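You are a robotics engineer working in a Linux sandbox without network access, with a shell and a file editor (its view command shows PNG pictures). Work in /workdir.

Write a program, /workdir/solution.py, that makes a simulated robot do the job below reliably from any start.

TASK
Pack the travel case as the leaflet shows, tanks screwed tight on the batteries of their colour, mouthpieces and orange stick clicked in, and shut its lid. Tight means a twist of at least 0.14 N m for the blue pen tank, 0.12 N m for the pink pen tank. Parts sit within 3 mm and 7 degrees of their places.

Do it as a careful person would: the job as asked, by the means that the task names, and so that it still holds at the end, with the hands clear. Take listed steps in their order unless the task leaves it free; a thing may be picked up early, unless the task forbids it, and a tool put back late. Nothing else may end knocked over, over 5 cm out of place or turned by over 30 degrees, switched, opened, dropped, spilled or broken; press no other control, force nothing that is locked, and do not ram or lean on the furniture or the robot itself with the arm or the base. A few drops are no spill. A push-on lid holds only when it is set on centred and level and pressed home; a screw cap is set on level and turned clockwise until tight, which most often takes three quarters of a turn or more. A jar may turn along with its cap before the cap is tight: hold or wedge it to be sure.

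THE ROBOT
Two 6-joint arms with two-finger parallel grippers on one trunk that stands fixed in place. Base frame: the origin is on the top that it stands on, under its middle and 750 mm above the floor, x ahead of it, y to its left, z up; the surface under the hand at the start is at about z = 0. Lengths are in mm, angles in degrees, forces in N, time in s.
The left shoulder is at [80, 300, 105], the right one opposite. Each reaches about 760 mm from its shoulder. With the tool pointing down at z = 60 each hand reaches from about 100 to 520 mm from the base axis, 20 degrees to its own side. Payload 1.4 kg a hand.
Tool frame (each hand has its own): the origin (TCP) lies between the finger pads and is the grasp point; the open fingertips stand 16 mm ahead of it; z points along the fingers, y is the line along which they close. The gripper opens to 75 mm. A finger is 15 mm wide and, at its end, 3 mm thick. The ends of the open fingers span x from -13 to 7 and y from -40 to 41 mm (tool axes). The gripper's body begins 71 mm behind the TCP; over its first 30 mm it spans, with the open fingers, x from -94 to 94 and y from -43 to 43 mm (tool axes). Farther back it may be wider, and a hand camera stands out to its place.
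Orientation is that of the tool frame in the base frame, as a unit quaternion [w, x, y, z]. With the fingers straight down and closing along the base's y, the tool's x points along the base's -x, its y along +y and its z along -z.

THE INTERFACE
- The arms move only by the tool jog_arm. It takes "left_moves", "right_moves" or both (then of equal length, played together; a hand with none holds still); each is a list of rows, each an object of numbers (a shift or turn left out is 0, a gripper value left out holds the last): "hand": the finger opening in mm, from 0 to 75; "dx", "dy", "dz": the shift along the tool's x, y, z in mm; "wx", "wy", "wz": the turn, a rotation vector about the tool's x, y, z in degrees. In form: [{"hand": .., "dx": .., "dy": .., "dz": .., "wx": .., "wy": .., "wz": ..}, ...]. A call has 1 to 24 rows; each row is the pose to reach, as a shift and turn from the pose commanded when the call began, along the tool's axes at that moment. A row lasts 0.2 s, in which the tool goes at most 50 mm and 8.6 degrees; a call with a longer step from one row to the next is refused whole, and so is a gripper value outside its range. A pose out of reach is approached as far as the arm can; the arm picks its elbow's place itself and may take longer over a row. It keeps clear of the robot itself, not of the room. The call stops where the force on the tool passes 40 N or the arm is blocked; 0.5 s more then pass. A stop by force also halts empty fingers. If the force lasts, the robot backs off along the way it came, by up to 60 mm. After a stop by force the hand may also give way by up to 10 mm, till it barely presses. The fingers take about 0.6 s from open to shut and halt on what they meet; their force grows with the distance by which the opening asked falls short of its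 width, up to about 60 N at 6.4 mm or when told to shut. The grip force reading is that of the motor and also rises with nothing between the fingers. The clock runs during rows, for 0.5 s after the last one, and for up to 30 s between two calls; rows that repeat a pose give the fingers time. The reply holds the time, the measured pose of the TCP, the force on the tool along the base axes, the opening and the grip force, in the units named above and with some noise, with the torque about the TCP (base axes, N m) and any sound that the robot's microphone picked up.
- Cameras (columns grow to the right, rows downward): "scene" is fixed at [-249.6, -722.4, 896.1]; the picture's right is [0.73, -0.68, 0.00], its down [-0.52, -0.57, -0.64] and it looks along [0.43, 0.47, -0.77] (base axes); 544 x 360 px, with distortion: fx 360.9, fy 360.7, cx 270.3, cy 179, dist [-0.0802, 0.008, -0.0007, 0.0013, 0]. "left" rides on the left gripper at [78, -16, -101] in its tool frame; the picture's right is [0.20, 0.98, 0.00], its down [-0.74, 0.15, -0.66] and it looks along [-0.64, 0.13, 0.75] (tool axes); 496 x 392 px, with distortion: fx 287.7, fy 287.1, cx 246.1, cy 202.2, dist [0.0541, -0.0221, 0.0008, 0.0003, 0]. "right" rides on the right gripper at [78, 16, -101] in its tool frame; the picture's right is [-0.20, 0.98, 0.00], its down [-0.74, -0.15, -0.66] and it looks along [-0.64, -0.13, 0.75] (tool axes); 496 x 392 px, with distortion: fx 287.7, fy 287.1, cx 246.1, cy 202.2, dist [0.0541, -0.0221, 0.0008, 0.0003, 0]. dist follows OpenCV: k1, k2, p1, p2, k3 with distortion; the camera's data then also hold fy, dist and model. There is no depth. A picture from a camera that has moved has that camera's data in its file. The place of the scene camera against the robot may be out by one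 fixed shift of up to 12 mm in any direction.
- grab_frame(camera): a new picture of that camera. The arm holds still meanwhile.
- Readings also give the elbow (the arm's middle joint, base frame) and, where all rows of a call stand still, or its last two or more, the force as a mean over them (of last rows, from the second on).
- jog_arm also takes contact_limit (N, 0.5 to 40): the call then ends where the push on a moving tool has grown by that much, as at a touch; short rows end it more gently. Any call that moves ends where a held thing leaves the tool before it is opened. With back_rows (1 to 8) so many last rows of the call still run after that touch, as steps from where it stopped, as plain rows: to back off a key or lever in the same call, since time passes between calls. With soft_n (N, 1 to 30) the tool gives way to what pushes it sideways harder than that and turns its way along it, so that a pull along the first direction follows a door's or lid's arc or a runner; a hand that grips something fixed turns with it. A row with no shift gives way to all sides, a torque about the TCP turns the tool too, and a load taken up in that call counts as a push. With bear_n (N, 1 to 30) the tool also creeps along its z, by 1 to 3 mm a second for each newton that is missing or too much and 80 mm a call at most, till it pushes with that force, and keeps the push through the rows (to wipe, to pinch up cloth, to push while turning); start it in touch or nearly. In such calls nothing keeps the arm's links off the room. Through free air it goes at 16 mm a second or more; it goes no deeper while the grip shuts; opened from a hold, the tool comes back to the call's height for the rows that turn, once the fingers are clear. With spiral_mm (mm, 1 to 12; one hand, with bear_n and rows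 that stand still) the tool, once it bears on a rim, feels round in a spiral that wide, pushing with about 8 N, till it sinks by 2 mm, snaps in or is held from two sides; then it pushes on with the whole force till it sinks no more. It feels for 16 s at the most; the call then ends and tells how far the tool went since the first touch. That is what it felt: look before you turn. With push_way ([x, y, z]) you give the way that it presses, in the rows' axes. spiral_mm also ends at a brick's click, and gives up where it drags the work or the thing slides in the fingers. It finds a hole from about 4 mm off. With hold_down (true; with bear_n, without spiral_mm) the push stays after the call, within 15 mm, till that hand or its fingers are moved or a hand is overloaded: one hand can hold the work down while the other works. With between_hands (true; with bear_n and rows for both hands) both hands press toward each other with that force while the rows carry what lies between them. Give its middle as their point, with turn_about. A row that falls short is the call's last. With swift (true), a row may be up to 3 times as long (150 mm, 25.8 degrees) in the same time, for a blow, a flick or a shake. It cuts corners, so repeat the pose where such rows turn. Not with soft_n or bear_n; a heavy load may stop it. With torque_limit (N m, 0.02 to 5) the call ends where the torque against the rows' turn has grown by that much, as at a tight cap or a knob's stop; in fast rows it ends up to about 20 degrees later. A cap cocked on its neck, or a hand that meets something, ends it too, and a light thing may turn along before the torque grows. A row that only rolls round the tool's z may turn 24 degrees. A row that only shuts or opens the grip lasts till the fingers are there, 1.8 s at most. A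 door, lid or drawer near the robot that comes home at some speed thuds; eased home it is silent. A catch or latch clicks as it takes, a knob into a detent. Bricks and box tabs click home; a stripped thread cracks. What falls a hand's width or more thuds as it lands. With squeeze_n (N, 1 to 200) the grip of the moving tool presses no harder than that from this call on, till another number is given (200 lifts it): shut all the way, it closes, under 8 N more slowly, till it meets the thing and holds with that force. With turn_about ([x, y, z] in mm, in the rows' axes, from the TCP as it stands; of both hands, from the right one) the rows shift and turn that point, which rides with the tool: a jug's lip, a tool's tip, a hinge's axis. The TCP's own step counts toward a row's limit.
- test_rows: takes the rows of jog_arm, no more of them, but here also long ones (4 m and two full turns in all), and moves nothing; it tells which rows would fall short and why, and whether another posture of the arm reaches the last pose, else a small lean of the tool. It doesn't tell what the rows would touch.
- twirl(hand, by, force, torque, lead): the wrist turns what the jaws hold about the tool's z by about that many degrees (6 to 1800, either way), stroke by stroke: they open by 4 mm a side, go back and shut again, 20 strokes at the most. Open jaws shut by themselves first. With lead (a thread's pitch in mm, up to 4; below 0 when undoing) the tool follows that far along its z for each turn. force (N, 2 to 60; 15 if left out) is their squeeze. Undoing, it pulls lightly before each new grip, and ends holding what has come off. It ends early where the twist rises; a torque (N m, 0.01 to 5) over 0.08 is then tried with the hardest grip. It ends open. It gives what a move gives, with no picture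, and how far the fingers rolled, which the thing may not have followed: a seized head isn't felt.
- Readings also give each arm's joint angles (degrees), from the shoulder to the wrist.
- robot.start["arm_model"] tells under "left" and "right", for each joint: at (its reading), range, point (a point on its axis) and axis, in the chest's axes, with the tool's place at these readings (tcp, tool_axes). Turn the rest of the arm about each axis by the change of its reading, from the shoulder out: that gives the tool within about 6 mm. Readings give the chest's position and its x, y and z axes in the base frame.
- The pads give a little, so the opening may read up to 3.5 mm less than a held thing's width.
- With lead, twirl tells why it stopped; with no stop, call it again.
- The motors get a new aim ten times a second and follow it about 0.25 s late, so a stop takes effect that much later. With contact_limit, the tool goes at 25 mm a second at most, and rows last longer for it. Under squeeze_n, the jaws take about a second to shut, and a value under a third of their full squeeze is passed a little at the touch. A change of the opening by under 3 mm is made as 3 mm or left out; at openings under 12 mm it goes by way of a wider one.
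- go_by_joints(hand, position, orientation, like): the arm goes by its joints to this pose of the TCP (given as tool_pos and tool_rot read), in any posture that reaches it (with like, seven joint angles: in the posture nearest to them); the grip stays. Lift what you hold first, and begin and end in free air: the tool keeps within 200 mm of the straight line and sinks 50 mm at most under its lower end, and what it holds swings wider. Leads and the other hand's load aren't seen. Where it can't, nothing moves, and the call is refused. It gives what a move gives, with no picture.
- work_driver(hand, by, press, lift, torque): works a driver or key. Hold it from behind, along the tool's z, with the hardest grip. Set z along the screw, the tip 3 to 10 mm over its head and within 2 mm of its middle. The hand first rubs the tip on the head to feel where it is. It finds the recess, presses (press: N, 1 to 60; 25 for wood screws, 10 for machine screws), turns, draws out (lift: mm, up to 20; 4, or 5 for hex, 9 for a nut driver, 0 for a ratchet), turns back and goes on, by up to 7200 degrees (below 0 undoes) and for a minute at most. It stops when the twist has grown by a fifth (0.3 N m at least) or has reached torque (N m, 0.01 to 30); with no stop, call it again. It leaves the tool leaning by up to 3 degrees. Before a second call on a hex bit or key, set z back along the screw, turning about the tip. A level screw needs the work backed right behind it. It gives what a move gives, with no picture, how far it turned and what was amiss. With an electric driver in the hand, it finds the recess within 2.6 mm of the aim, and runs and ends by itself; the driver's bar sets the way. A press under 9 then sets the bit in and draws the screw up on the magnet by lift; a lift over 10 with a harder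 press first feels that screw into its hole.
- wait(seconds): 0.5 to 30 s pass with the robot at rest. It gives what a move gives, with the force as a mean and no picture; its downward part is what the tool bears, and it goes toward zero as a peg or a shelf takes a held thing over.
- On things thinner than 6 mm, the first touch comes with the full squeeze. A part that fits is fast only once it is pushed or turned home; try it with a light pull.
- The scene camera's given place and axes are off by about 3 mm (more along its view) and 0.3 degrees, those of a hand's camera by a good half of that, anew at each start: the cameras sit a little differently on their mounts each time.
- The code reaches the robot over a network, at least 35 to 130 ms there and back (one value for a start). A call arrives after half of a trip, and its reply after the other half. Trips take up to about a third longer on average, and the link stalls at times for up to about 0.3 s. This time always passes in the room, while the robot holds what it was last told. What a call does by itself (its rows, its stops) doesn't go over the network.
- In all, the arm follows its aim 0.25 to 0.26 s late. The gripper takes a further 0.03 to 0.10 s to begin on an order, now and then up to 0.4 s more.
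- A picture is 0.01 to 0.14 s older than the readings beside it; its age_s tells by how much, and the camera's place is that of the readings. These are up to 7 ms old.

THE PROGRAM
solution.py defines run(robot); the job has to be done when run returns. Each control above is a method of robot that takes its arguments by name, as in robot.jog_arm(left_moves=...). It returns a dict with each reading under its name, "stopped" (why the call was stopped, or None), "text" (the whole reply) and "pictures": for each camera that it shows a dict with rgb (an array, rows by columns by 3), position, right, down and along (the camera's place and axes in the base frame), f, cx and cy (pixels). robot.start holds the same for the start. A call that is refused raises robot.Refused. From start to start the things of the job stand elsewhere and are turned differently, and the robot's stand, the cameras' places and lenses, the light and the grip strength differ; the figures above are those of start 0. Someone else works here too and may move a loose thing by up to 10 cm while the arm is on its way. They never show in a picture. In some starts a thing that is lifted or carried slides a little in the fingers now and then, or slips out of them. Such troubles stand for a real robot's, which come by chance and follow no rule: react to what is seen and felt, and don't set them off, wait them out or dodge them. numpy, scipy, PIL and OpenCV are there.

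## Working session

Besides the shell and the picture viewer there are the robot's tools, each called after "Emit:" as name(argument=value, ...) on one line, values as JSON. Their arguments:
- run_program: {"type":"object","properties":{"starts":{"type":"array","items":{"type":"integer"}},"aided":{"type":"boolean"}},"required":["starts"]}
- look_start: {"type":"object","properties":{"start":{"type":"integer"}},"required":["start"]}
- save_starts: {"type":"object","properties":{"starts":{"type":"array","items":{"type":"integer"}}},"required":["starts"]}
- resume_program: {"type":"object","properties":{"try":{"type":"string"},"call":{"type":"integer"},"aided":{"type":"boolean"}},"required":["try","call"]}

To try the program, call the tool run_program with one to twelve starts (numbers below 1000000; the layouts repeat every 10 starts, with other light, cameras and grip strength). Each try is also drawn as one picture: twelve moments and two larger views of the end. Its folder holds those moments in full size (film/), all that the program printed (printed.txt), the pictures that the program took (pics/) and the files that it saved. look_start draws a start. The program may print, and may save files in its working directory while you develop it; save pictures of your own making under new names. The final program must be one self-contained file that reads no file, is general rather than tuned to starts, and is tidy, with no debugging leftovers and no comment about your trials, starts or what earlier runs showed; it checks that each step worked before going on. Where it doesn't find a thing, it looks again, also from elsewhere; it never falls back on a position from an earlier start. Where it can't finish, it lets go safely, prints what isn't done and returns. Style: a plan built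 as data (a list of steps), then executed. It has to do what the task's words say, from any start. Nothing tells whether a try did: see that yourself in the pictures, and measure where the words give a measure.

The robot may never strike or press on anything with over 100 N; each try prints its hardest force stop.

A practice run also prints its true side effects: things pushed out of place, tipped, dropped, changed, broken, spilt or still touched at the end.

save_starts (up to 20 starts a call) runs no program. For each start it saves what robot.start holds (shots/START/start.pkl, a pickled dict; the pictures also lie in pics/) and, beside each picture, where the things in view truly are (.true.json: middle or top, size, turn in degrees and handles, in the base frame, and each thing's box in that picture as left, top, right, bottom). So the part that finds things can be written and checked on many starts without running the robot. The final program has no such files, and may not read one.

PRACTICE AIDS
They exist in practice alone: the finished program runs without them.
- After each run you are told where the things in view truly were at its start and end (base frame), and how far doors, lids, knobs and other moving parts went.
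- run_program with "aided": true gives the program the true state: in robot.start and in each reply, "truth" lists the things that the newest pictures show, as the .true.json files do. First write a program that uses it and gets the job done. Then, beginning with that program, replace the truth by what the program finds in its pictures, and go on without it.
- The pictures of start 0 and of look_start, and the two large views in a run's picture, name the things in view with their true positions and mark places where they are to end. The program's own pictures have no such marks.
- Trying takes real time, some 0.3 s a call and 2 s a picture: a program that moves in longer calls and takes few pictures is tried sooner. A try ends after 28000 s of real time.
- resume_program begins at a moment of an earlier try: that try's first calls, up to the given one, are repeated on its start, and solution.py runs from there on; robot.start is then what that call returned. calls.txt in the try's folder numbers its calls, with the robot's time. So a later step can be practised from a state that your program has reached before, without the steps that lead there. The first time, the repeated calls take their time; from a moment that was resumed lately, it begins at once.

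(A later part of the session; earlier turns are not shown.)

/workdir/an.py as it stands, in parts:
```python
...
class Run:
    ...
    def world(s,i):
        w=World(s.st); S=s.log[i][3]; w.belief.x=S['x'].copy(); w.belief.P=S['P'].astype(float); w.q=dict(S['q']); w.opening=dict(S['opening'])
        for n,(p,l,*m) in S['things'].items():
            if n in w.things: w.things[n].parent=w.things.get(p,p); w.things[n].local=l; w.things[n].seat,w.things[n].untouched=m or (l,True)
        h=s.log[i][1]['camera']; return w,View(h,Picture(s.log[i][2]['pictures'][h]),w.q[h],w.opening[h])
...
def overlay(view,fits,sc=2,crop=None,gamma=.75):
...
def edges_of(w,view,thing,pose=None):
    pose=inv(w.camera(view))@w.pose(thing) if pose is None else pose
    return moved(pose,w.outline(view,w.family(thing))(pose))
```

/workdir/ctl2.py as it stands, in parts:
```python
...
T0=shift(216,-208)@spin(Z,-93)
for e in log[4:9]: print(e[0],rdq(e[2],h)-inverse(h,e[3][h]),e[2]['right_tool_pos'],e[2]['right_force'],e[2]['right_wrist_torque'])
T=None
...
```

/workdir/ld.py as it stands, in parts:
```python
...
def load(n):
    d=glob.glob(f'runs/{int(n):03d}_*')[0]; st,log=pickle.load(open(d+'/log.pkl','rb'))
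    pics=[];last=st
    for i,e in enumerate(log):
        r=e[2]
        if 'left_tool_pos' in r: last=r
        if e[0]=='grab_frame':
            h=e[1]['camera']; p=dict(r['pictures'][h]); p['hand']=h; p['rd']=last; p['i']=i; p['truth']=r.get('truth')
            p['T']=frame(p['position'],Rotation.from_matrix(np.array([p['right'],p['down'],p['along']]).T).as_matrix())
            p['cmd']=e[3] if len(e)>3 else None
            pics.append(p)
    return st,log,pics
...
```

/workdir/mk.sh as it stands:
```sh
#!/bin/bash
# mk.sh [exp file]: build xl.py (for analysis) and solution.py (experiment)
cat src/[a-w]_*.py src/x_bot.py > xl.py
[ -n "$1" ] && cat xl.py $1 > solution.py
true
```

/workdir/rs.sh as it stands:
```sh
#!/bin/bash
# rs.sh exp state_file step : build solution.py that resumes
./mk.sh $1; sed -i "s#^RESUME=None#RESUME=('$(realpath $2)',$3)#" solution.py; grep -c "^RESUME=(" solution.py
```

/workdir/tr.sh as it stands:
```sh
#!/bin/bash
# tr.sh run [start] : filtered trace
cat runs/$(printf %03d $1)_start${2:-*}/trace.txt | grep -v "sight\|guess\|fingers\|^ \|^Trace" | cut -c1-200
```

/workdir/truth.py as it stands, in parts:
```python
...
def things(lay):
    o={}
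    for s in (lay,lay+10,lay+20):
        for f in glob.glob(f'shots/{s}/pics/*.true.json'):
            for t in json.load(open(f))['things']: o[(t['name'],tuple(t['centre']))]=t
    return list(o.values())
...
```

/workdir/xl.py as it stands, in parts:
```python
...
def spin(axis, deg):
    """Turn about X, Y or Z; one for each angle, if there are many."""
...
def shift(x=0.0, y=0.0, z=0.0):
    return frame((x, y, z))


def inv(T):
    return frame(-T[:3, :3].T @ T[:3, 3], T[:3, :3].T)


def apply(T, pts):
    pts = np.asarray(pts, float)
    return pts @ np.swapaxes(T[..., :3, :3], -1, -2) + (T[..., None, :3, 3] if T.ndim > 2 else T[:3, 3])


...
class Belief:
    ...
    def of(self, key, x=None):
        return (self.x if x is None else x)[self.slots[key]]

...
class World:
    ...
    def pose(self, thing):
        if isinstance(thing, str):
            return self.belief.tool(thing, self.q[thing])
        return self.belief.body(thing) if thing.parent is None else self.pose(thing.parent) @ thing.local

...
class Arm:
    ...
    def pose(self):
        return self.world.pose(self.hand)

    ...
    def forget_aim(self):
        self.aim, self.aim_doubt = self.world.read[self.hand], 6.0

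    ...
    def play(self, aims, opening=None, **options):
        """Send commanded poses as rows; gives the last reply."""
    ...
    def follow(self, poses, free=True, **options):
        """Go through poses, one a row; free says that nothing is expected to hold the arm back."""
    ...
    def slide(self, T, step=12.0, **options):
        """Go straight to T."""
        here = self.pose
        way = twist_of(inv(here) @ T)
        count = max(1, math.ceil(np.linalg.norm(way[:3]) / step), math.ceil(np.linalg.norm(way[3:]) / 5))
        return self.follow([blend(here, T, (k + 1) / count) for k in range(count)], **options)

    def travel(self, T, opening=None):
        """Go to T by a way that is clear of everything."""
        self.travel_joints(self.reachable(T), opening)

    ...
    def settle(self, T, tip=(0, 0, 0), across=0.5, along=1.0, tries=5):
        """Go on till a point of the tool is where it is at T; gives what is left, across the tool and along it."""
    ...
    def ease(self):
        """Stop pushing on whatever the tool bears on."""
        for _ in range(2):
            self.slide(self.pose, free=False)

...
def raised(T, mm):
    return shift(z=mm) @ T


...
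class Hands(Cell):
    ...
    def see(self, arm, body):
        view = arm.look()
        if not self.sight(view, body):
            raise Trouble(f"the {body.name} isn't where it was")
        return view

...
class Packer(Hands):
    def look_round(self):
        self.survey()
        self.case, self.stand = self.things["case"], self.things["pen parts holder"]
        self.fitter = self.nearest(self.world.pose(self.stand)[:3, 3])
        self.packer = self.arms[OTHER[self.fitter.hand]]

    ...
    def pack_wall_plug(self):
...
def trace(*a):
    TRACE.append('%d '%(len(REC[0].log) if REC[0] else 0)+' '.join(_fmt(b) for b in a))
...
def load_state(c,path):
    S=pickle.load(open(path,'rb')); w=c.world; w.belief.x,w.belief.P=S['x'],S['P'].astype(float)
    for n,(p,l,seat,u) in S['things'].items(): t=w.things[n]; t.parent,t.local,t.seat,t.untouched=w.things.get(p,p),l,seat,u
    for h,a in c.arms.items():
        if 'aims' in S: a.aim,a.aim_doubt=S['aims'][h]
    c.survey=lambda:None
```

View /workdir/v/a.png

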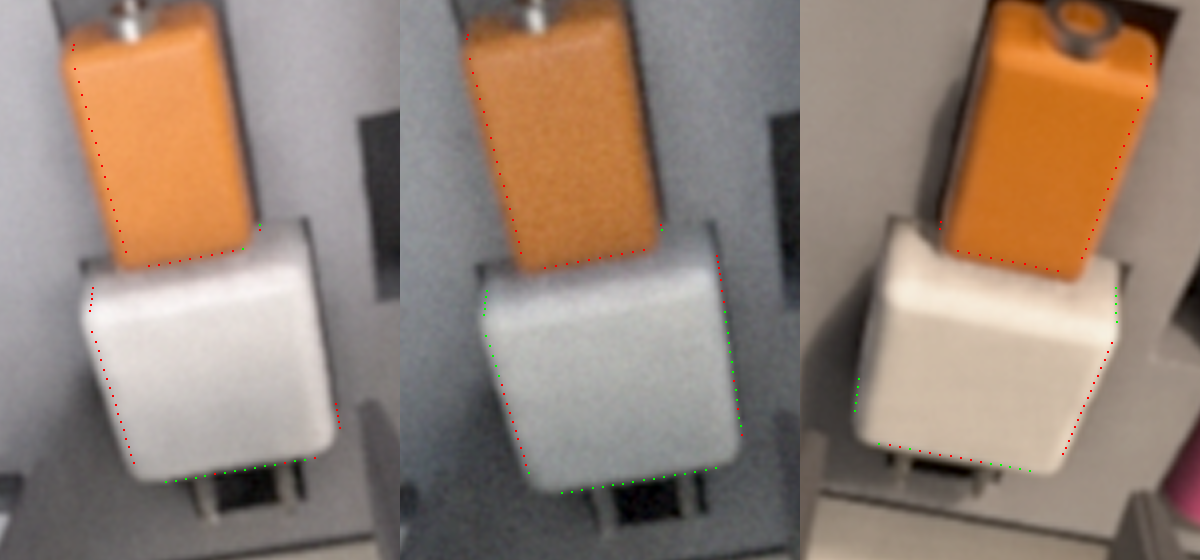

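```bash
cd /workdir; cat > exp/e12.py <<'E'

RESUME=None
def experiment(robot):
    c=Packer(robot); robot.world=w=c.world; T=c.things
    load_state(c,RESUME[0]); c.look_round()
    def lay(arm,part,seat,turns,drop):
        case=c.case; part.local=part.seat
        seat = seat @ spin(Z, min(turns, key=lambda a: (seat @ spin(Z, a) @ inv(part.local))[2, 2]))
        ends=np.outer((16,46),Z)
        def goal(gap,aside=(0,0),tilt=0):
            corner=shift(-84.3,18-15,12)
            return w.pose(case)@shift(*aside,gap)@corner@spin(X,tilt)@spin(Y,-tilt)@inv(corner)@seat@inv(part.local)
        def at(tag): trace(tag,apply(inv(w.pose(case))@w.pose(part),ends)-apply(seat,ends),w.force[arm.hand],w.belief.of(case))
        arm.travel(goal(32)); c.see(arm,case)
        for off in ((0,0),(1.5,0.7),(-1.5,-0.7),(1.5,-0.7),(-1.5,0.7)):
            o=np.array(off)
            arm.slide(goal(15,o+2.5,9),6); c.see(arm,case); arm.settle(goal(13,o+2.5,9),across=0.7)
            arm.slide(goal(7.5,o+2.5,9),2,free=False); at('dipped')
            arm.slide(goal(7.5,o-2.5,9),2,free=False); at('cornered')
            arm.follow([goal(g,o-a,t) for g,a,t in zip(np.linspace(7,-.5,10),np.linspace(2.5,0.5,10),np.maximum(np.linspace(8,-4,10),0))],free=False); at('CORNER %s'%(off,))
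            arm.ease(); arm.slide(raised(arm.pose,14),4,free=False)
        for off in ((0,0),(1.5,0.7),(-1.5,-0.7)):
            o=np.array(off)
            arm.slide(goal(15,o),6); c.see(arm,case); arm.settle(goal(12,o),across=0.5)
            r=arm.play([arm.aim]*3,bear_n=4,spiral_mm=4,push_way=(-arm.pose[2,:3]).tolist()); arm.forget_aim(); trace(r['text'][-300:].replace('\n',' | ')); at('SPIRAL %s'%(off,))
            arm.ease(); arm.slide(raised(arm.pose,14),4,free=False)
        c.see(arm,case); at('end')
    c.lay=lay
    c.pack_wall_plug()
E
./rs.sh exp/e12.py runs/023_start11/state_8.pkl 8; sed -n 529,533p runs/023_start11/calls.txt | cut -c1-80
```

```text
1
529 787.0 s jog_arm
530 788.6 s jog_arm
531 788.6 s grab_frame
532 793.9 s jog_arm
533 793.9 s grab_frame
```

Emit:
resume_program(try="023_start11", call=530, aided=true)

```text
start 11: the program ran to its end; ended at 949 s after 106 calls; force stops 0; side effects: wall plug is still touched; picture: runs/024_start11/film.png
truly, at the start (base frame, mm): travel case middle [216.0, -208.0, 11.0], turned -93.0 degrees; blue pen battery middle [215.0, 110.0, 41.0], turned -90.0 degrees; pink pen battery middle [215.0, 60.0, 41.0], turned -90.0 degrees; white wall plug middle [205.0, -15.0, 27.0], turned -180.0 degrees; short car plug middle [119.0, -474.0, 21.0], turned 161.0 degrees; tobacco refill middle [204.0, -527.0, 27.0], turned -109.0 degrees; menthol refill middle [234.0, -440.0, 27.0], turned -109.0 degrees; vanilla refill middle [219.0, -484.0, 27.0], turned -109.0 degrees; cherry refill middle [189.0, -571.0, 27.0], turned -109.0 degrees; blue pen tank middle [168.0, 60.0, 31.0], turned -90.0 degrees; pink pen tank middle [168.0, 110.0, 31.0], turned -90.0 degrees; orange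 charging stick middle [130.0, -15.0, 29.0], turned 180.0 degrees; travel case lid middle [352.0, -214.0, 88.0], turned to 112.0 degrees (shut 0.0, open 112.0); blue staff t-shirt middle [234.0, 350.0, 41.0], its own corners (two of the hem, then the upper outer ends) [[232.0, 481.0, 4.0], [257.0, 331.0, 2.0], [127.0, 446.0, 1.0], [298.0, 434.0, 1.0]], the middle of its top edge [208.0, 220.0, 7.0], 13% lying open; green towel middle [513.0, -532.0, 22.0], its own corners [[531.0, -416.0, 1.0], [486.0, -510.0, 1.0], [531.0, -682.0, 1.0], [633.0, -566.0, 1.0]], 22% lying open; travel case leaflet middle [485.0, 68.0, 133.0], turned -78.0 degrees
truly, at the end (base frame, mm): travel case middle [216.0, -208.0, 11.0], turned -93.0 degrees; blue pen battery middle [165.0, -143.0, 20.0], turned 178.0 degrees; pink pen battery middle [196.0, -144.0, 20.0], turned 178.0 degrees; white wall plug middle [235.0, -131.0, 39.0], turned -174.0 degrees; short car plug middle [232.0, -234.0, 22.0], turned 177.0 degrees; tobacco refill middle [204.0, -527.0, 27.0], turned -109.0 degrees; menthol refill middle [234.0, -440.0, 27.0], turned -109.0 degrees; vanilla refill middle [219.0, -484.0, 27.0], turned -109.0 degrees; cherry refill middle [190.0, -571.0, 27.0], turned -109.0 degrees; blue pen tank middle [162.0, -198.0, 20.0], turned -2.0 degrees; pink pen tank middle [194.0, -200.0, 20.0], turned -2.0 degrees; orange charging stick middle [234.0, -163.0, 39.0], turned -85.0 degrees; travel case lid middle [352.0, -214.0, 88.0], turned to 112.0 degrees (shut 0.0, open 112.0); pen parts holder middle [170.0, 40.0, 10.0], turned -90.0 degrees; blue staff t-shirt middle [234.0, 350.0, 41.0], its own corners (two of the hem, then the upper outer ends) [[232.0, 481.0, 4.0], [257.0,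 331.0, 2.0], [127.0, 446.0, 1.0], [298.0, 434.0, 1.0]], the middle of its top edge [208.0, 220.0, 7.0], 13% lying open; travel case leaflet middle [485.0, 68.0, 133.0], turned -78.0 degrees
truly, parts that move: travel case lid turns from 0 (shut) to 112 (open) degrees: 112 at the start, 112 to 112 on the way, 112 at the end
```

```bash
cd /workdir; ./tr.sh 24 11 | sed -n '/taken/,$p' | cut -c1-330
```

```text
14 taken 29.60 [-31.30 -0.00 17.67] [57.30 0.00 -0.34] [0.20 0.70 0.10]
19 load wall plug 0.84 81 [-0.51 -0.05 -0.22 0.07 3.82 1.28] [-31.21 -0.75 19.52] [57.13 1.28 -4.16]
26 dipped [[1.13 0.67 9.50] [0.76 -0.10 14.12]] [0.00 0.20 -0.10] [215.84 -201.74 269.42]
27 cornered [[-1.88 -2.86 8.42] [-2.27 -3.54 13.20]] [0.30 -2.40 -1.00] [215.84 -201.74 269.42]
28 CORNER (0, 0) [[-0.24 0.33 -0.48] [-0.24 0.33 -0.49]] [0.10 1.30 0.90] [215.84 -201.74 269.42]
35 dipped [[2.89 0.64 8.84] [2.52 -0.07 13.52]] [0.70 0.70 0.10] [215.83 -201.73 269.43]
36 cornered [[-0.24 -3.11 9.20] [-0.60 -3.82 13.83]] [0.50 -2.50 1.20] [215.83 -201.73 269.43]
37 CORNER (1.5, 0.7) [[-0.00 0.63 -0.57] [-0.00 0.63 -0.78]] [0.90 2.40 1.40] [215.83 -201.73 269.43]
48 dipped [[0.26 -0.75 9.67] [-0.11 -1.50 14.33]] [1.00 -0.30 -0.30] [215.82 -201.74 269.44]
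49 cornered [[-2.77 -3.20 9.43] [-3.14 -3.88 14.12]] [1.30 -1.40 -0.20] [215.82 -201.74 269.44]
50 CORNER (-1.5, -0.7) [[-1.02 -0.10 0.81] [-1.02 -0.03 0.71]] [-1.00 -0.40 1.10] [215.82 -201.74 269.44]
56 dipped [[3.34 -1.09 9.11] [2.96 -1.91 13.80]] [0.90 -0.40 1.20] [215.81 -201.74 269.45]
57 cornered [[-1.07 -3.34 10.43] [-1.46 -4.07 15.20]] [0.00 -5.30 -0.10] [215.81 -201.74 269.45]
58 CORNER (1.5, -0.7) [[-0.03 -0.16 1.41] [-0.04 -0.08 1.10]] [0.70 0.20 0.30] [215.81 -201.74 269.45]
69 dipped [[-1.27 1.73 11.03] [-1.64 0.92 15.63]] [0.50 -0.70 -0.40] [215.79 -201.76 269.46]
70 cornered [[-2.61 -3.33 10.69] [-3.05 -4.07 15.74]] [-1.40 -5.00 -0.90] [215.79 -201.76 269.46]
71 CORNER (-1.5, 0.7) [[-0.73 0.27 0.66] [-0.73 0.26 0.78]] [0.90 3.60 -0.10] [215.79 -201.76 269.46]
80    ! jog_arm [[the right tool went since the first touch [-0.70 -0.70 -0.20]]]
80 1, 0.0, 117.4, 60.3, 90.2, -39.6] | right_elbow: [89.2, -267.0, 368.1] | right joints allow a turn about the tool's z of: [170.0, -80.0] | the right tool went since the first touch: [-0.7, -0.7, -0
80 SPIRAL (0, 0) [[0.33 -0.07 7.40] [0.30 -0.10 8.54]] [-0.20 2.20 7.30] [215.76 -201.79 269.44]
91    ! jog_arm [[the right tool went since the first touch [-0.30 -1.00 0.10]]]
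91 .5, 0.0, 119.6, 58.6, 89.2, -40.6] | right_elbow: [81.1, -276.8, 369.0] | right joints allow a turn about the tool's z of: [170.0, -80.0] | the right tool went since the first touch: [-0.3, -1.0, 0
91 SPIRAL (1.5, 0.7) [[2.06 -0.73 8.88] [2.06 -0.62 8.84]] [0.60 -1.10 7.00] [215.73 -201.81 269.43]
102    ! jog_arm [[the right tool went since the first touch [0.00 -0.60 -0.30]]]
102 47.9, 2.3, 0.0, 119.6, 57.4, 88.7, -39.6] | right_elbow: [80.0, -277.1, 368.8] | right joints allow a turn about the tool's z of: [170.0, -80.0] | the right tool went since the first touch: [0.0, 
102 SPIRAL (-1.5, -0.7) [[-3.49 -0.19 9.38] [-3.50 -0.54 8.65]] [3.80 2.30 8.50] [215.69 -201.78 269.43]
106 end [[-1.47 -2.79 15.45] [-1.47 -2.66 15.33]] [-2.00 -2.90 -0.40] [215.70 -201.80 269.43]
```

```bash
cd /workdir
cat > stats.py <<'E'
import sys,glob,re
for d in sorted(glob.glob(f'runs/{int(sys.argv[1]):03d}_*')):
    n=[];ev=[];step=None
    for l in open(d+'/trace.txt'):
        if '=====' in l: n.append(0); step=l.split('=====')[1].split()[0]
        elif ' ready ' in l or ' stroke ' in l and 0: n[-1]+=1
        elif ' ! ' in l or ' wide ' in l or ' again' in l: ev.append(f'{step}:'+re.sub(r'[\[\]]','',l.strip().replace('   ! ','').replace('jog_arm','').replace('heard ',''))[:70])
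    ev=[e for e in ev if 'snap' not in e]
    print(d[9:],n,'; '.join(ev)[:600])
E
python3 stats.py 23; ./tr.sh 23 12 | awk '/===== 1/{f=1} f' | cut -c1-140; ./tr.sh 23 12 | grep stroke | head -7
```

```text
start10 [2, 2, 1, 1, 1, 1, 1, 1, 1, 1, 1, 1, 1, 2, 1, 1, 1, 0] 17:741  thud
start11 [2, 2, 1, 1, 1, 1, 1, 1, 8, 0] 
start12 [3, 1, 0] 1:289  stopped stopped in row 8 (right hand): the held thing left the to
start13 [3, 2, 1, 1, 1, 1, 1, 1, 1, 1, 1, 1, 1, 1, 1, 1, 1, 0] 17:788  thud; 17:793  left hand out of reach, approached as far as the arm can row 22 (
start14 [2, 2, 1, 1, 1, 1, 1, 2, 8, 0] 
start15 [2, 3, 1, 1, 1, 1, 1, 1, 8, 0] 
start16 [2, 3, 16, 0] None:28 wide pen parts holder 0.96 482 5.03
start17 [2, 3, 1, 2, 2, 1, 1, 12, 1, 1, 1, 1, 1, 1, 1, 1, 1, 0] 17:942  thud
start18 [2, 3, 1, 1, 1, 1, 1, 1, 1, 1, 1, 1, 1, 1, 1, 1, 1, 0] 17:795  thud
start19 [3, 2, 1, 1, 1, 1, 1, 1, 2, 1, 1, 1, 1, 1, 1, 2, 1, 0] 17:790  thud
181 ===== 1 screw_tank [pink]
183 part pink tank 0.96 75 [-0.01 -0.08 0.00 -0.17 0.03 0.00]
185 part pink tank 0.92 77 [-0.14 0.01 -0.00 -0.30 0.02 0.00]
191 grip pink tank 12.50 [0.31 -0.00 37.20] [0.24 0.00 -57.30]
193 load pink tank 1.00 54 [0.03 0.05 0.01 0.32 0.65 0.01] [0.65 -0.11 37.21] [-0.41 0.32 -57.30]
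195 part pink battery 0.92 57 [-0.00 0.05 -0.00 -0.06 0.16 0.00]
195 load pink tank 0.93 51 [0.03 0.01 0.03 0.02 0.56 0.00] [0.61 0.00 37.23] [-0.33 0.02 -57.30]
197 part pink battery 0.92 55 [0.00 -0.02 -0.00 -0.05 0.06 0.00]
202 ready [0.80 0.29]
203 sunk [-0.24 -0.02 -2.69] [1.50 -0.10 4.90]
203 sunk [-0.24 -0.02 -2.69] [1.50 -0.10 4.90]
207 turned [-0.20 0.26 71.27]
209 load pink battery 0.89 125 [-0.14 0.02 0.02 -0.01 -0.24 0.00] [0.46 0.02 108.55] [-0.09 0.01 -57.30]
209 meet 109.96 27.66 31
211 load pink battery 0.95 133 [-0.06 -0.03 -0.06 0.00 -0.22 -0.00] [0.59 -0.06 108.47] [-0.11 0.02 -57.30]
215 offered 0.82 197 [0.72 -0.02 0.16 0.78 0.25 -0.00]
217 offered 0.83 194 [0.12 -0.19 -0.16 0.89 0.33 0.02]
219 offered 0.86 187 [-0.01 -0.37 0.09 0.77 0.41 0.03]
224 taken 12.90 [-45.17 -0.00 9.38] [57.30 0.00 0.10] [-1.40 0.20 0.40]
235 stroke [0.00 0.01 0.02 0.02 0.03] [0.20 0.60 0.30] 12.90
246 stroke [-0.00 0.01 0.01 0.02 0.01] [0.40 0.30 0.40] 12.90
257 stroke [-0.00 0.01 -0.03 0.02 -0.03] [0.70 -1.10 0.00] 12.90
268 stroke [0.05 0.01 0.02 0.03 0.02] [0.70 0.10 0.40] 12.90
279 stroke [-0.00 -0.01 0.23 0.23 0.15] [1.10 -0.40 1.50] 12.50
289    ! jog_arm [[stopped stopped in row 8 (right hand): the held thing left the tool; the commanded pose is now the measured one]]
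290 stroke [0.25 0.24 0.23 -0.01 -0.00] [0.40 -0.20 0.80] 0.00
301 stroke [0.01 -0.03 -0.02 -0.02 -0.01] [0.50 0.00 1.30] 0.00
312 stroke [-0.03 0.01 0.02 0.01 -0.01] [0.50 -0.10 0.80] 0.00
323 stroke [-0.01 -0.02 -0.00 -0.02 -0.00] [1.20 1.00 0.60] 0.00
334 stroke [0.02 -0.00 -0.01 0.02 0.03] [0.40 -0.40 0.20] 0.00
334 Traceback (most recent call last):
<run_path>.Trouble: the tank doesn't come tight

109 stroke [0.00 0.04 0.04 0.01 -0.02] [0.50 2.20 1.30] 12.90
120 stroke [0.02 0.01 0.04 0.03 -0.02] [0.60 0.80 1.80] 12.90
131 stroke [0.02 0.02 0.02 0.01 0.01] [0.90 0.10 1.00] 12.90
142 stroke [0.03 -0.00 -0.00 0.01 -0.01] [0.20 1.00 1.50] 12.50
153 stroke [-0.01 0.02 0.17 0.20 0.20] [2.20 -0.90 0.60] 12.90
164 stroke [0.21 0.27 0.19 0.19 0.23] [1.20 -2.30 1.90] 12.90
235 stroke [0.00 0.01 0.02 0.02 0.03] [0.20 0.60 0.30] 12.90
```

```bash
cd /workdir; ./tr.sh 23 16 | awk '/===== 2/{f=1} f' | cut -c1-130 | head -60
```

```text
300 ===== 2 click_mouthpiece [blue]
302 part blue mouthpiece 1.00 30 [0.07 0.08 0.01 -0.03 0.06 -0.00]
304 part blue mouthpiece 1.00 30 [0.11 0.17 0.02 -0.02 0.11 0.00]
312 grip blue mouthpiece 8.00 [3.83 -0.00 27.49] [-15.27 0.00 -55.23]
314 load blue mouthpiece 0.94 16 [-0.03 0.11 -0.10 -0.23 -0.39 0.10] [3.68 0.19 27.42] [-14.90 -0.25 -55.33]
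316 part blue battery 0.98 169 [-0.06 -0.25 -0.00 -0.10 0.33 -0.00]
316 load blue mouthpiece 0.94 15 [0.01 0.10 -0.06 -0.22 -0.87 0.10] [3.57 0.17 27.49] [-14.43 -0.24 -55.45]
318 part blue battery 0.98 159 [0.00 -0.25 -0.00 0.03 0.34 -0.00]
323 ready [0.82 -0.63]
324 sunk [0.77 0.31 -1.54] [1.00 -1.30 0.80]
325 sunk [0.79 -0.27 -4.35] [0.90 -2.10 3.00]
326 sunk [-0.03 0.08 -6.65] [1.20 -1.20 0.30]
327 sunk [-0.71 -0.39 -9.57] [-2.50 2.50 -2.60]
328 sunk [0.97 -0.43 -10.76] [0.90 -0.40 0.80]
329 sunk [0.56 0.22 -11.51] [-0.50 -0.90 2.60]
330 sunk [0.88 0.82 -11.87] [-1.20 1.50 2.30]
331 sunk [1.43 0.99 -11.98] [-1.70 0.50 3.00]
332 sunk [2.48 0.98 -12.16] [-0.60 -0.10 5.30]
333 sunk [3.01 1.05 -12.47] [-1.10 1.20 6.30]
334 sunk [2.93 1.96 -12.56] [-0.40 0.00 9.40]
339 part blue battery 0.71 110 [0.01 0.08 -0.01 -2.15 2.94 -0.00]
344 ready [0.57 -0.30]
345 sunk [1.14 0.44 0.97] [0.60 -0.40 2.20]
346 sunk [1.21 0.56 0.83] [0.50 -0.90 3.40]
347 sunk [0.95 0.98 0.61] [1.00 -1.00 4.60]
348 sunk [1.33 0.96 0.36] [-0.90 0.90 4.90]
349 sunk [1.43 0.88 0.16] [0.10 0.80 5.90]
350 sunk [2.59 0.75 -0.09] [-0.60 1.50 8.30]
351 sunk [2.01 1.90 0.16] [-0.70 -0.20 9.70]
352 sunk [2.14 1.68 0.10] [-0.30 0.70 11.70]
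353 sunk [2.32 1.67 -0.08] [-0.30 -2.60 15.80]
357 part blue battery 0.68 109 [-0.18 0.03 -0.02 -2.95 3.54 0.00]
359 ready [0.28 -0.07]
360 sunk [2.63 0.75 1.15] [1.20 -1.30 2.50]
361 sunk [2.28 0.52 0.90] [-0.90 0.00 1.10]
362 sunk [2.57 0.26 0.69] [-2.20 0.80 1.30]
363 sunk [2.51 0.92 0.53] [-1.30 0.30 3.90]
364 sunk [2.54 1.27 0.22] [-0.90 0.90 6.40]
365 sunk [2.79 1.10 0.15] [0.70 -1.00 9.10]
366 sunk [2.60 1.19 -0.06] [-0.30 0.60 8.30]
367 sunk [3.18 1.13 -0.13] [0.10 -1.00 12.00]
368 sunk [3.28 1.15 -0.32] [0.30 0.10 13.70]
372 part blue battery 0.72 115 [-0.08 -0.05 -0.02 -3.15 3.67 0.00]
377 ready [1.06 -0.00]
378 sunk [0.62 1.95 1.04] [1.20 -2.00 4.00]
379 sunk [1.05 2.13 0.84] [-0.50 -1.40 4.10]
380 sunk [1.29 1.62 0.80] [0.10 0.00 5.90]
381 sunk [1.62 1.56 0.60] [-0.30 0.90 5.80]
382 sunk [1.98 1.54 0.40] [0.80 -1.50 9.00]
383 sunk [2.00 1.89 0.29] [-1.00 -0.40 10.00]
384 sunk [2.38 1.63 -0.04] [-1.00 1.30 10.60]
385 sunk [2.36 2.01 0.05] [0.10 0.00 13.00]
389 part blue battery 0.64 106 [-0.09 -0.08 -0.02 -3.19 3.70 -0.00]
394 ready [0.47 0.02]
395 sunk [0.34 1.42 1.00] [1.40 -1.60 1.30]
396 sunk [0.07 0.73 1.01] [4.10 -4.10 5.00]
397 sunk [0.72 1.49 0.84] [-0.40 2.30 2.10]
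398 sunk [0.17 1.95 0.53] [0.40 -1.50 5.90]
399 sunk [0.57 1.36 0.33] [1.80 -1.90 8.60]
400 sunk [1.37 0.95 0.12] [2.10 -1.10 10.40]
```

```bash
cd /workdir; python3 - <<'E'
from an import *
r=Run(23,16)
ii=[i for i in r.pics if 313<=i<=360]; print(ii)
ims=[]
for i in ii[1:5]:
    w,v=r.world(i)
    print(i,v.opening,[(t['name'],t['centre'],t['tilt']) for t in r.log[i][2]['truth'] if 'mouth' in t['name'] or 'blue pen' in t['name']])
    ims.append(overlay(v,[edges_of(w,v,w.things['blue mouthpiece']),edges_of(w,v,w.things['blue battery'])],3,(195,130,305,290)))
cv2.imwrite('v/a.png',cv2.cvtColor(np.hstack(ims),cv2.COLOR_RGB2BGR))
print([(i,r.log[i][2]['left_gripper_width'],r.log[i][2]['left_finger_force']) for i in range(320,338) if r.log[i][0]=='jog_arm'])
r=Run(23,12)
i=[i for i in r.pics if i<224][-1]; w,v=r.world(i)
P=w.pose(w.things['pink battery']); print(apply(P,37*Z),apply(P,93*Z),[(t['name'],t['centre'],t['tilt']) for t in r.log[i][2]['truth'] if 'pink' in t['name']])
for i in range(272,292):
    e=r.log[i][2]; print(i,[e[k] for k in ('right_gripper_width','left_gripper_width','right_force','left_force')],np.round(e['right_tool_pos'],1),np.round(e['left_tool_pos'],1))
E
```

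```text
[313, 315, 317, 338, 356]
315 8.0 [('blue pen battery', [215.0, 110.0, 41.0], 0), ('blue pen tank', [215.0, 110.0, 97.0], 0), ('black mouthpiece', [215.0, 111.0, 139.0], 2)]
317 7.7 [('blue pen battery', [215.0, 110.0, 41.0], 0), ('blue pen tank', [215.0, 110.0, 97.0], 0), ('black mouthpiece', [217.0, 111.0, 133.0], 3)]
338 7.7 [('blue pen battery', [218.0, 107.0, 41.0], 8), ('blue pen tank', [223.0, 102.0, 97.0], 8), ('black mouthpiece', [214.0, 109.0, 132.0], 3)]
356 7.7 [('blue pen battery', [218.0, 107.0, 42.0], 8), ('blue pen tank', [224.0, 101.0, 97.0], 8), ('black mouthpiece', [220.0, 103.0, 131.0], 6)]
[(320, 7.7, 50.6), (321, 7.7, 50.9), (322, 7.7, 51.0), (323, 7.7, 51.1), (324, 7.7, 50.7), (325, 7.7, 51.2), (326, 7.7, 51.0), (327, 7.7, 51.2), (328, 7.7, 50.9), (329, 7.7, 51.0), (330, 7.7, 50.8), (331, 7.7, 51.4), (332, 7.7, 51.0), (333, 7.7, 50.9), (334, 7.7, 50.5), (335, 7.7, 51.2), (336, 7.7, 51.0), (337, 7.7, 50.8)]
[304.28  46.64 277.52] [273.31  10.17 306.62] [('pink pen battery', [305.0, 51.0, 278.0], 59), ('pink pen tank', [274.0, 13.0, 307.0], 59)]
272 [12.5, 12.5, [0.4, -2.5, 0.2], [0.3, 0.9, 0.7]] [264.9   6.  322.7] [302.8  52.3 284.1]
273 [12.5, 12.5, [0.1, 0.1, 0.4], [0.1, 0.6, -1.0]] [265.1   5.8 322.8] [302.8  52.3 284.1]
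274 [12.5, 12.5, [-1.5, -2.9, -0.2], [0.1, 1.6, -0.2]] [267.1   5.9 322.3] [302.9  52.3 284.1]
275 [12.5, 12.5, [-1.1, 0.8, 2.7], [0.0, 1.8, -0.4]] [267.6   5.5 322.7] [302.9  52.4 284.1]
276 [12.5, 12.5, [-1.0, 2.1, 0.2], [0.8, 0.1, 0.1]] [267.2   5.3 320.8] [301.9  53.3 282.6]
277 [12.9, 12.5, [-0.4, 0.5, 0.8], [0.2, -0.3, 0.5]] [266.3   4.7 320. ] [301.8  53.2 282.5]
278 [12.5, 12.5, [1.1, -0.4, 1.5], [0.6, 0.3, -0.4]] [264.3   5.3 319.8] [301.5  53.3 282.4]
279 [25.8, 12.5, [1.0, 1.0, -0.5], [0.4, 0.3, 0.1]] [265.    5.8 321.2] [301.5  53.3 282.4]
280 [25.8, 12.5, [0.7, 1.0, 0.8], [-0.7, -0.2, -0.4]] [265.    5.8 321.2] [301.5  53.3 282.4]
281 [25.8, 12.5, [1.0, 1.1, 2.2], [-0.8, -0.5, 0.8]] [265.5   6.9 322. ] [301.5  53.2 282.4]
282 [25.8, 12.5, [-0.2, 0.6, -0.9], [-0.1, 0.1, 0.3]] [265.5   7.5 323.3] [301.5  53.2 282.4]
283 [12.9, 12.5, [0.5, -0.9, -0.2], [0.2, 0.3, -0.5]] [264.9   5.7 321.7] [301.7  53.  282.9]
284 [12.9, 12.5, [-0.1, -0.7, -0.9], [-0.3, 0.4, -1.1]] [264.9   5.7 321.7] [301.7  53.  282.9]
285 [12.9, 12.5, [-0.4, -3.7, -0.1], [0.0, 0.7, 0.0]] [266.    5.9 320.9] [301.4  53.1 282.6]
286 [12.9, 12.5, [-1.8, -0.7, 0.6], [-0.2, 0.1, -0.2]] [267.    6.8 322.1] [301.2  53.1 282.5]
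287 [12.5, 12.5, [0.9, 0.6, 1.6], [0.6, 0.5, -1.3]] [268.3   5.5 323.5] [300.7  53.2 282.2]
288 [0.0, 12.5, [0.9, -0.1, 1.8], [-1.0, 2.1, -0.1]] [271.8   2.7 325. ] [299.5  53.6 281.2]
289 [0.0, 12.5, [0.4, -0.2, 0.8], [1.0, -0.3, -0.8]] [269.8   1.9 323. ] [298.3  55.  279.1]
290 [25.8, 12.9, [0.3, -1.3, -1.1], [-0.5, 0.3, -0.7]] [271.7   4.  331.6] [295.5  55.4 277.1]
291 [25.8, 12.5, [1.1, -0.9, 2.5], [-0.4, -0.1, 0.2]] [271.6   4.  331.6] [295.5  55.4 277.1]
```

View /workdir/v/a.png

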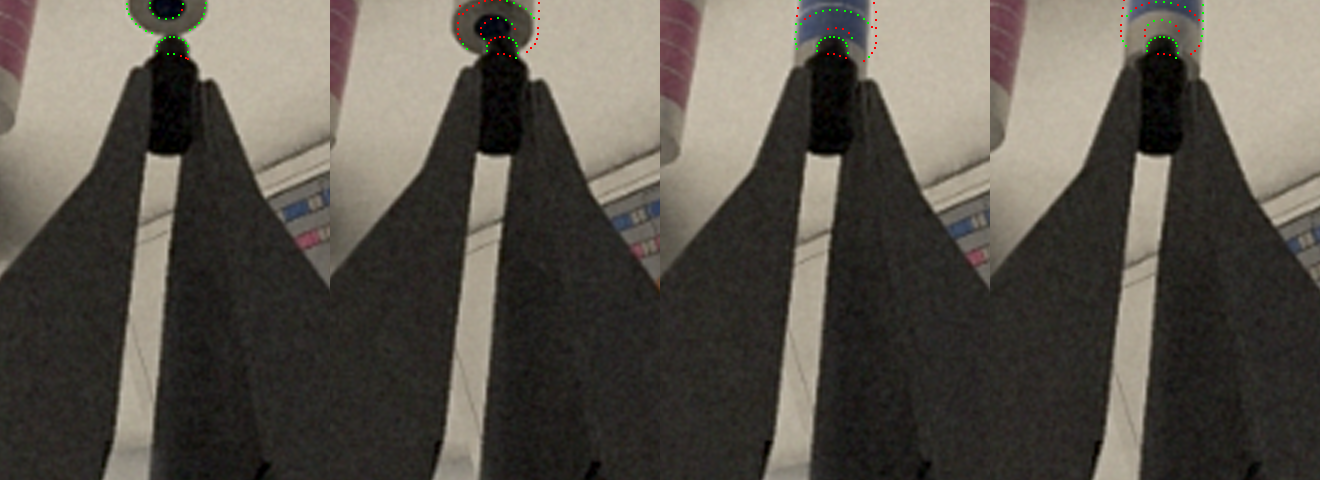

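```bash
cd /workdir; for s in 10 11 13 14 15 16 17 18 19; do ./tr.sh 23 $s | awk -v s=$s '/===== [12]/{print s, n, a, b; n=0} /stroke/{n++; a=b; b=$3" "$4" "$5" "$6" "$7}' | tr '\n' '|'; echo; done; python3 - <<'E'
import glob,re
for s in (10,11,13,14,15,17,18,19):
    out=[];step=-1
    for l in open(f'runs/023_start{s}/trace.txt'):
        if '=====' in l: step=int(l.split()[2])
        if step in (2,3) or step==7 and s in (14,17):
            v=[float(x) for x in re.findall(r'-?\d+\.\d+',l)]
            if ' ready ' in l: out.append(f'\n  {s} s{step} r{v[0]:.1f}')
            elif ' sunk ' in l: out.append((f'({v[0]:.1f},{v[1]:.1f})' if 'r' in out[-1][-5:] else '')+f'{-v[2]:.1f}/{v[5]:.0f}')
            elif 'snap' in l: out.append('SNAP')
    print(' '.join(out),end='')
E
```

```text
10 5 [0.04 0.02 0.02 0.06 0.03] [0.05 0.06 0.21 0.23 0.29]|10 6 [0.03 0.03 0.08 0.22 0.17] [0.19 0.21 0.24 0.27 0.03]|10 0 [0.03 0.03 0.08 0.22 0.17] [0.19 0.21 0.24 0.27 0.03]|10 0 [0.03 0.03 0.08 0.22 0.17] [0.19 0.21 0.24 0.27 0.03]|10 0 [0.03 0.03 0.08 0.22 0.17] [0.19 0.21 0.24 0.27 0.03]|10 0 [0.03 0.03 0.08 0.22 0.17] [0.19 0.21 0.24 0.27 0.03]|10 0 [0.03 0.03 0.08 0.22 0.17] [0.19 0.21 0.24 0.27 0.03]|10 0 [0.03 0.03 0.08 0.22 0.17] [0.19 0.21 0.24 0.27 0.03]|10 0 [0.03 0.03 0.08 0.22 0.17] [0.19 0.21 0.24 0.27 0.03]|10 0 [0.03 0.03 0.08 0.22 0.17] [0.19 0.21 0.24 0.27 0.03]|
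11 6 [0.01 0.04 0.16 0.21 0.14] [0.20 0.20 0.17 0.16 0.20]|11 6 [0.04 0.06 0.13 0.17 0.09] [0.23 0.22 0.24 0.21 0.15]|
13 6 [0.04 0.01 0.03 0.15 0.22] [0.23 0.21 0.19 0.19 0.20]|13 6 [0.03 0.00 0.08 0.20 0.16] [0.19 0.16 0.16 0.18 0.21]|13 0 [0.03 0.00 0.08 0.20 0.16] [0.19 0.16 0.16 0.18 0.21]|13 0 [0.03 0.00 0.08 0.20 0.16] [0.19 0.16 0.16 0.18 0.21]|13 0 [0.03 0.00 0.08 0.20 0.16] [0.19 0.16 0.16 0.18 0.21]|13 0 [0.03 0.00 0.08 0.20 0.16] [0.19 0.16 0.16 0.18 0.21]|13 0 [0.03 0.00 0.08 0.20 0.16] [0.19 0.16 0.16 0.18 0.21]|13 0 [0.03 0.00 0.08 0.20 0.16] [0.19 0.16 0.16 0.18 0.21]|13 0 [0.03 0.00 0.08 0.20 0.16] [0.19 0.16 0.16 0.18 0.21]|13 0 [0.03 0.00 0.08 0.20 0.16] [0.19 0.16 0.16 0.18 0.21]|
14 6 [0.02 0.01 0.08 0.15 0.17] [0.21 0.19 0.16 0.17 0.21]|14 6 [0.03 0.01 0.12 0.22 0.21] [0.22 0.16 0.21 0.15 0.19]|
15 8 [0.23 0.15 0.12 0.20 0.18] [0.19 0.15 0.20 0.21 0.25]|15 7 [0.24 0.18 0.16 0.18 0.13] [0.18 0.27 0.26 0.21 0.20]|
16 6 [0.08 0.06 0.11 0.19 0.15] [0.23 0.21 0.23 0.25 0.21]|16 6 [0.02 0.05 0.09 0.18 0.16] [0.24 0.18 0.20 0.27 0.20]|
17 6 [0.02 -0.00 0.15 0.19 0.21] [0.20 0.15 0.15 0.20 0.20]|17 6 [0.02 0.02 0.20 0.16 0.17] [0.21 0.22 0.24 0.21 0.21]|17 0 [0.02 0.02 0.20 0.16 0.17] [0.21 0.22 0.24 0.21 0.21]|17 0 [0.02 0.02 0.20 0.16 0.17] [0.21 0.22 0.24 0.21 0.21]|17 0 [0.02 0.02 0.20 0.16 0.17] [0.21 0.22 0.24 0.21 0.21]|17 0 [0.02 0.02 0.20 0.16 0.17] [0.21 0.22 0.24 0.21 0.21]|17 0 [0.02 0.02 0.20 0.16 0.17] [0.21 0.22 0.24 0.21 0.21]|17 0 [0.02 0.02 0.20 0.16 0.17] [0.21 0.22 0.24 0.21 0.21]|17 0 [0.02 0.02 0.20 0.16 0.17] [0.21 0.22 0.24 0.21 0.21]|17 0 [0.02 0.02 0.20 0.16 0.17] [0.21 0.22 0.24 0.21 0.21]|
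18 6 [0.02 0.05 0.10 0.18 0.16] [0.25 0.25 0.20 0.17 0.18]|18 6 [0.03 0.04 0.05 0.25 0.18] [0.20 0.19 0.19 0.18 0.17]|18 0 [0.03 0.04 0.05 0.25 0.18] [0.20 0.19 0.19 0.18 0.17]|18 0 [0.03 0.04 0.05 0.25 0.18] [0.20 0.19 0.19 0.18 0.17]|18 0 [0.03 0.04 0.05 0.25 0.18] [0.20 0.19 0.19 0.18 0.17]|18 0 [0.03 0.04 0.05 0.25 0.18] [0.20 0.19 0.19 0.18 0.17]|18 0 [0.03 0.04 0.05 0.25 0.18] [0.20 0.19 0.19 0.18 0.17]|18 0 [0.03 0.04 0.05 0.25 0.18] [0.20 0.19 0.19 0.18 0.17]|18 0 [0.03 0.04 0.05 0.25 0.18] [0.20 0.19 0.19 0.18 0.17]|18 0 [0.03 0.04 0.05 0.25 0.18] [0.20 0.19 0.19 0.18 0.17]|
19 6 [0.02 0.06 0.05 0.22 0.18] [0.20 0.27 0.22 0.19 0.21]|19 6 [0.04 0.01 0.16 0.21 0.26] [0.15 0.18 0.21 0.22 0.20]|19 0 [0.04 0.01 0.16 0.21 0.26] [0.15 0.18 0.21 0.22 0.20]|19 0 [0.04 0.01 0.16 0.21 0.26] [0.15 0.18 0.21 0.22 0.20]|19 0 [0.04 0.01 0.16 0.21 0.26] [0.15 0.18 0.21 0.22 0.20]|19 0 [0.04 0.01 0.16 0.21 0.26] [0.15 0.18 0.21 0.22 0.20]|19 0 [0.04 0.01 0.16 0.21 0.26] [0.15 0.18 0.21 0.22 0.20]|19 0 [0.04 0.01 0.16 0.21 0.26] [0.15 0.18 0.21 0.22 0.20]|19 0 [0.04 0.01 0.16 0.21 0.26] [0.15 0.18 0.21 0.22 0.20]|19 0 [0.04 0.01 0.16 0.21 0.26] [0.15 0.18 0.21 0.22 0.20]|

  10 s2 r0.4 (1.8,1.1)0.0/3 0.5/0 1.2/-0 1.5/7 1.8/7 3.0/6 3.4/9 4.4/8 SNAP 7.1/10 5.9/-0 
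  10 s3 r0.4 (1.4,0.5)-0.4/2 0.7/5 0.9/5 1.2/5 1.7/5 2.1/6 2.3/6 3.9/9 4.3/10 SNAP 7.3/9 6.0/1Traceback (most recent call last):
  File "<stdin>", line 5, in <module>
ValueError: invalid literal for int() with base 10: 'f(*a)'
```

```bash
cd /workdir; python3 - <<'E'
import glob,re
for s in (11,13,14,15,17,18,19):
    out=[];step=-1
    for l in open(f'runs/023_start{s}/trace.txt'):
        if ' =====' in l and l[0].isdigit(): step=int(l.split()[2])
        if step in (2,3) or step==7 and s in (14,17):
            v=[float(x) for x in re.findall(r'-?\d+\.\d+',l)]
            if ' ready ' in l: out.append(f'\n{s} s{step} r{v[0]:.1f}')
            elif ' sunk ' in l: out.append((f'({v[0]:.1f},{v[1]:.1f})' if 'r' in out[-1][-5:] else '')+f'{-v[2]:.0f}/{v[5]:.0f}')
            elif 'snap' in l: out.append('SNAP')
    print(' '.join(out),end='')
E
echo; ./tr.sh 23 17 | awk '/===== 7/{f=1} /===== 8/{f=0} f' | grep "part\|load\|grip" | cut -c1-120 | head -12; ./tr.sh 23 10 | awk '/===== 17/{f=1} f'; ./tr.sh 23 13 | awk '/===== 17/{f=1} f' | cut -c1-180
```

```text
11 s2 r0.6 (1.7,1.3)-0/2 1/4 1/2 2/3 2/4 3/7 4/7 5/11 SNAP 8/10 6/3 
11 s3 r0.3 (1.2,0.9)0/2 1/4 2/5 2/3 3/5 3/6 4/6 5/7 5/8 SNAP 8/7 7/-1
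13 s2 r0.3 (0.7,0.8)1/3 1/3 1/6 2/1 2/5 3/9 4/9 5/8 5/11 SNAP 8/12 7/-0 
13 s3 r0.3 (1.8,0.8)-1/2 0/3 1/4 1/4 2/5 2/3 3/4 4/6 4/7 5/10 SNAP 7/11 6/0
14 s2 r0.4 (0.4,0.3)-0/2 1/3 2/5 2/3 3/5 3/7 4/8 5/6 5/10 SNAP 8/8 7/-1 
14 s3 r0.2 (1.4,0.3)1/-1 1/0 2/3 2/5 3/6 3/8 4/6 5/5 6/8 SNAP 9/9 7/-3 
14 s7 r0.3 (1.3,-0.2)1/4 1/1 1/5 1/7 1/8 2/7 2/5 2/10 2/12 2/13 3/12 3/12 3/15 3/16 3/15 3/20 
14 s7 r0.4 (0.3,0.7)2/1 2/2 3/3 4/6 4/6 4/3 5/7 6/8 7/8 7/11 7/11 8/10 8/13 8/10 9/13 SNAP 13/12 11/-2
15 s2 r0.4 (1.4,0.3)0/3 1/3 2/1 2/4 2/6 3/6 4/9 4/11 SNAP 7/9 6/-1 
15 s3 r0.4 (1.0,0.6)-1/1 0/6 1/3 1/5 2/4 2/7 3/10 4/11 SNAP 7/10 6/0
17 s2 r0.6 (-1.5,-1.1)0/2 1/3 1/7 2/10 4/7 4/10 SNAP 7/9 6/-0 
17 s3 r0.3 (0.2,-0.8)0/3 -0/7 0/10 1/12 1/12 2/12 2/17 
17 s3 r0.3 (-0.9,-2.0)-1/3 1/2 1/6 2/6 3/9 4/10 SNAP 8/10 6/-1 
17 s7 r0.5 (0.4,-1.6)0/3 0/4 0/8 1/11 1/11 1/16 
17 s7 r0.3 (-1.0,0.6)0/4 0/7 1/10 1/12 1/15 
17 s7 r0.9 (2.2,-2.0)1/4 1/4 1/7 1/10 1/10 1/13 
17 s7 r0.9 (-0.4,1.6)1/4 1/4 1/6 1/11 1/14 
17 s7 r0.9 (-1.5,0.8)0/3 1/2 1/6 1/13 
17 s7 r0.7 (-1.2,-0.7)0/3 1/10 0/5 1/10 1/12 
17 s7 r0.8 (1.4,-2.4)0/1 1/5 0/8 1/11 1/12 
17 s7 r0.4 (1.6,-0.7)0/1 1/5 1/7 1/8 1/12 
17 s7 r0.1 (1.9,0.6)1/3 1/5 1/7 1/11 1/13 
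17 s7 r0.7 (0.6,1.9)1/3 1/2 1/9 1/11 1/14 
17 s7 r0.1 (-0.3,1.0)1/2 1/6 1/8 1/10 1/13 
17 s7 r0.6 (-0.8,-1.0)1/1 2/-1 3/5 4/6 5/7 5/9 6/12 7/15 8/17 SNAP 12/15 10/-1
18 s2 r0.4 (0.7,1.0)1/3 1/3 2/6 2/4 3/6 4/8 5/5 5/10 SNAP 8/10 7/-2 
18 s3 r0.6 (1.4,1.2)0/3 1/3 2/5 2/5 2/8 3/6 4/8 4/8 5/10 SNAP 8/10 7/-1
19 s2 r0.5 (2.3,1.9)-0/4 0/1 1/5 1/5 2/6 3/8 3/10 SNAP 6/10 6/1 
19 s3 r0.4 (1.6,0.9)-0/2 0/4 1/3 1/6 1/6 2/10 3/10 3/10 SNAP 6/11 5/1
512 part stick 0.73 45 [0.06 -0.16 -0.00 -0.15 -0.24 -0.07]
514 part stick 0.69 40 [-0.12 -0.18 -0.01 0.02 -0.19 -0.05]
522 grip stick 9.10 [-0.07 -0.00 38.35] [0.00 0.00 -57.30]
524 load stick 0.95 20 [0.17 -0.18 -0.00 0.14 0.02 -0.36] [0.12 -0.25 38.35] [-0.02 0.14 -57.30]
526 part wall plug 0.95 81 [0.12 0.27 -0.00 0.43 -0.18 -0.31]
526 load stick 0.95 20 [0.20 -0.09 0.05 -0.09 -0.32 -0.25] [-0.02 -0.05 38.39] [0.32 -0.09 -57.30]
528 part wall plug 0.96 66 [0.17 0.29 0.00 0.51 0.54 -0.51]
543 part wall plug 0.95 76 [0.03 0.21 -0.00 0.67 -0.44 -0.29]
556 part wall plug 0.94 66 [0.11 0.23 0.00 0.64 0.32 -0.38]
571 part wall plug 0.97 77 [0.07 0.16 -0.00 0.46 -0.32 -0.34]
585 part wall plug 0.88 58 [-0.07 0.02 -0.00 0.74 0.04 -0.48]
598 part wall plug 0.95 74 [0.03 0.15 0.00 0.44 -0.24 0.02]
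734 ===== 17 shut_lid []
734 lid 11.66 left -90 [270 75 -45 35.83] 196
741    ! jog_arm [[heard thud]]
742 lid 19.19 right 0 [0 24 0 13.37] 30
747 press [160.83 -239.21 60.87] [1.80 -2.60 0.40]
749 eased [160.84 -239.31 60.88] [0.40 0.00 -0.80]
781 ===== 17 shut_lid []
781 lid 9.76 left -90 [270 75 -45 38.27] 186
788    ! jog_arm [[heard thud]]
789 lid 19.70 left 0 [300 24 -90 12.66] 33
793    ! jog_arm [[left hand out of reach, approached as far as the arm can row 22 (row 22: the arm would meet the other arm; short by 6.0 mm and 0.0 degrees)]]
793 press [137.83 -233.53 74.17] [2.20 -5.20 0.80]
795 eased [137.74 -233.41 73.77] [1.00 -2.20 0.00]
```

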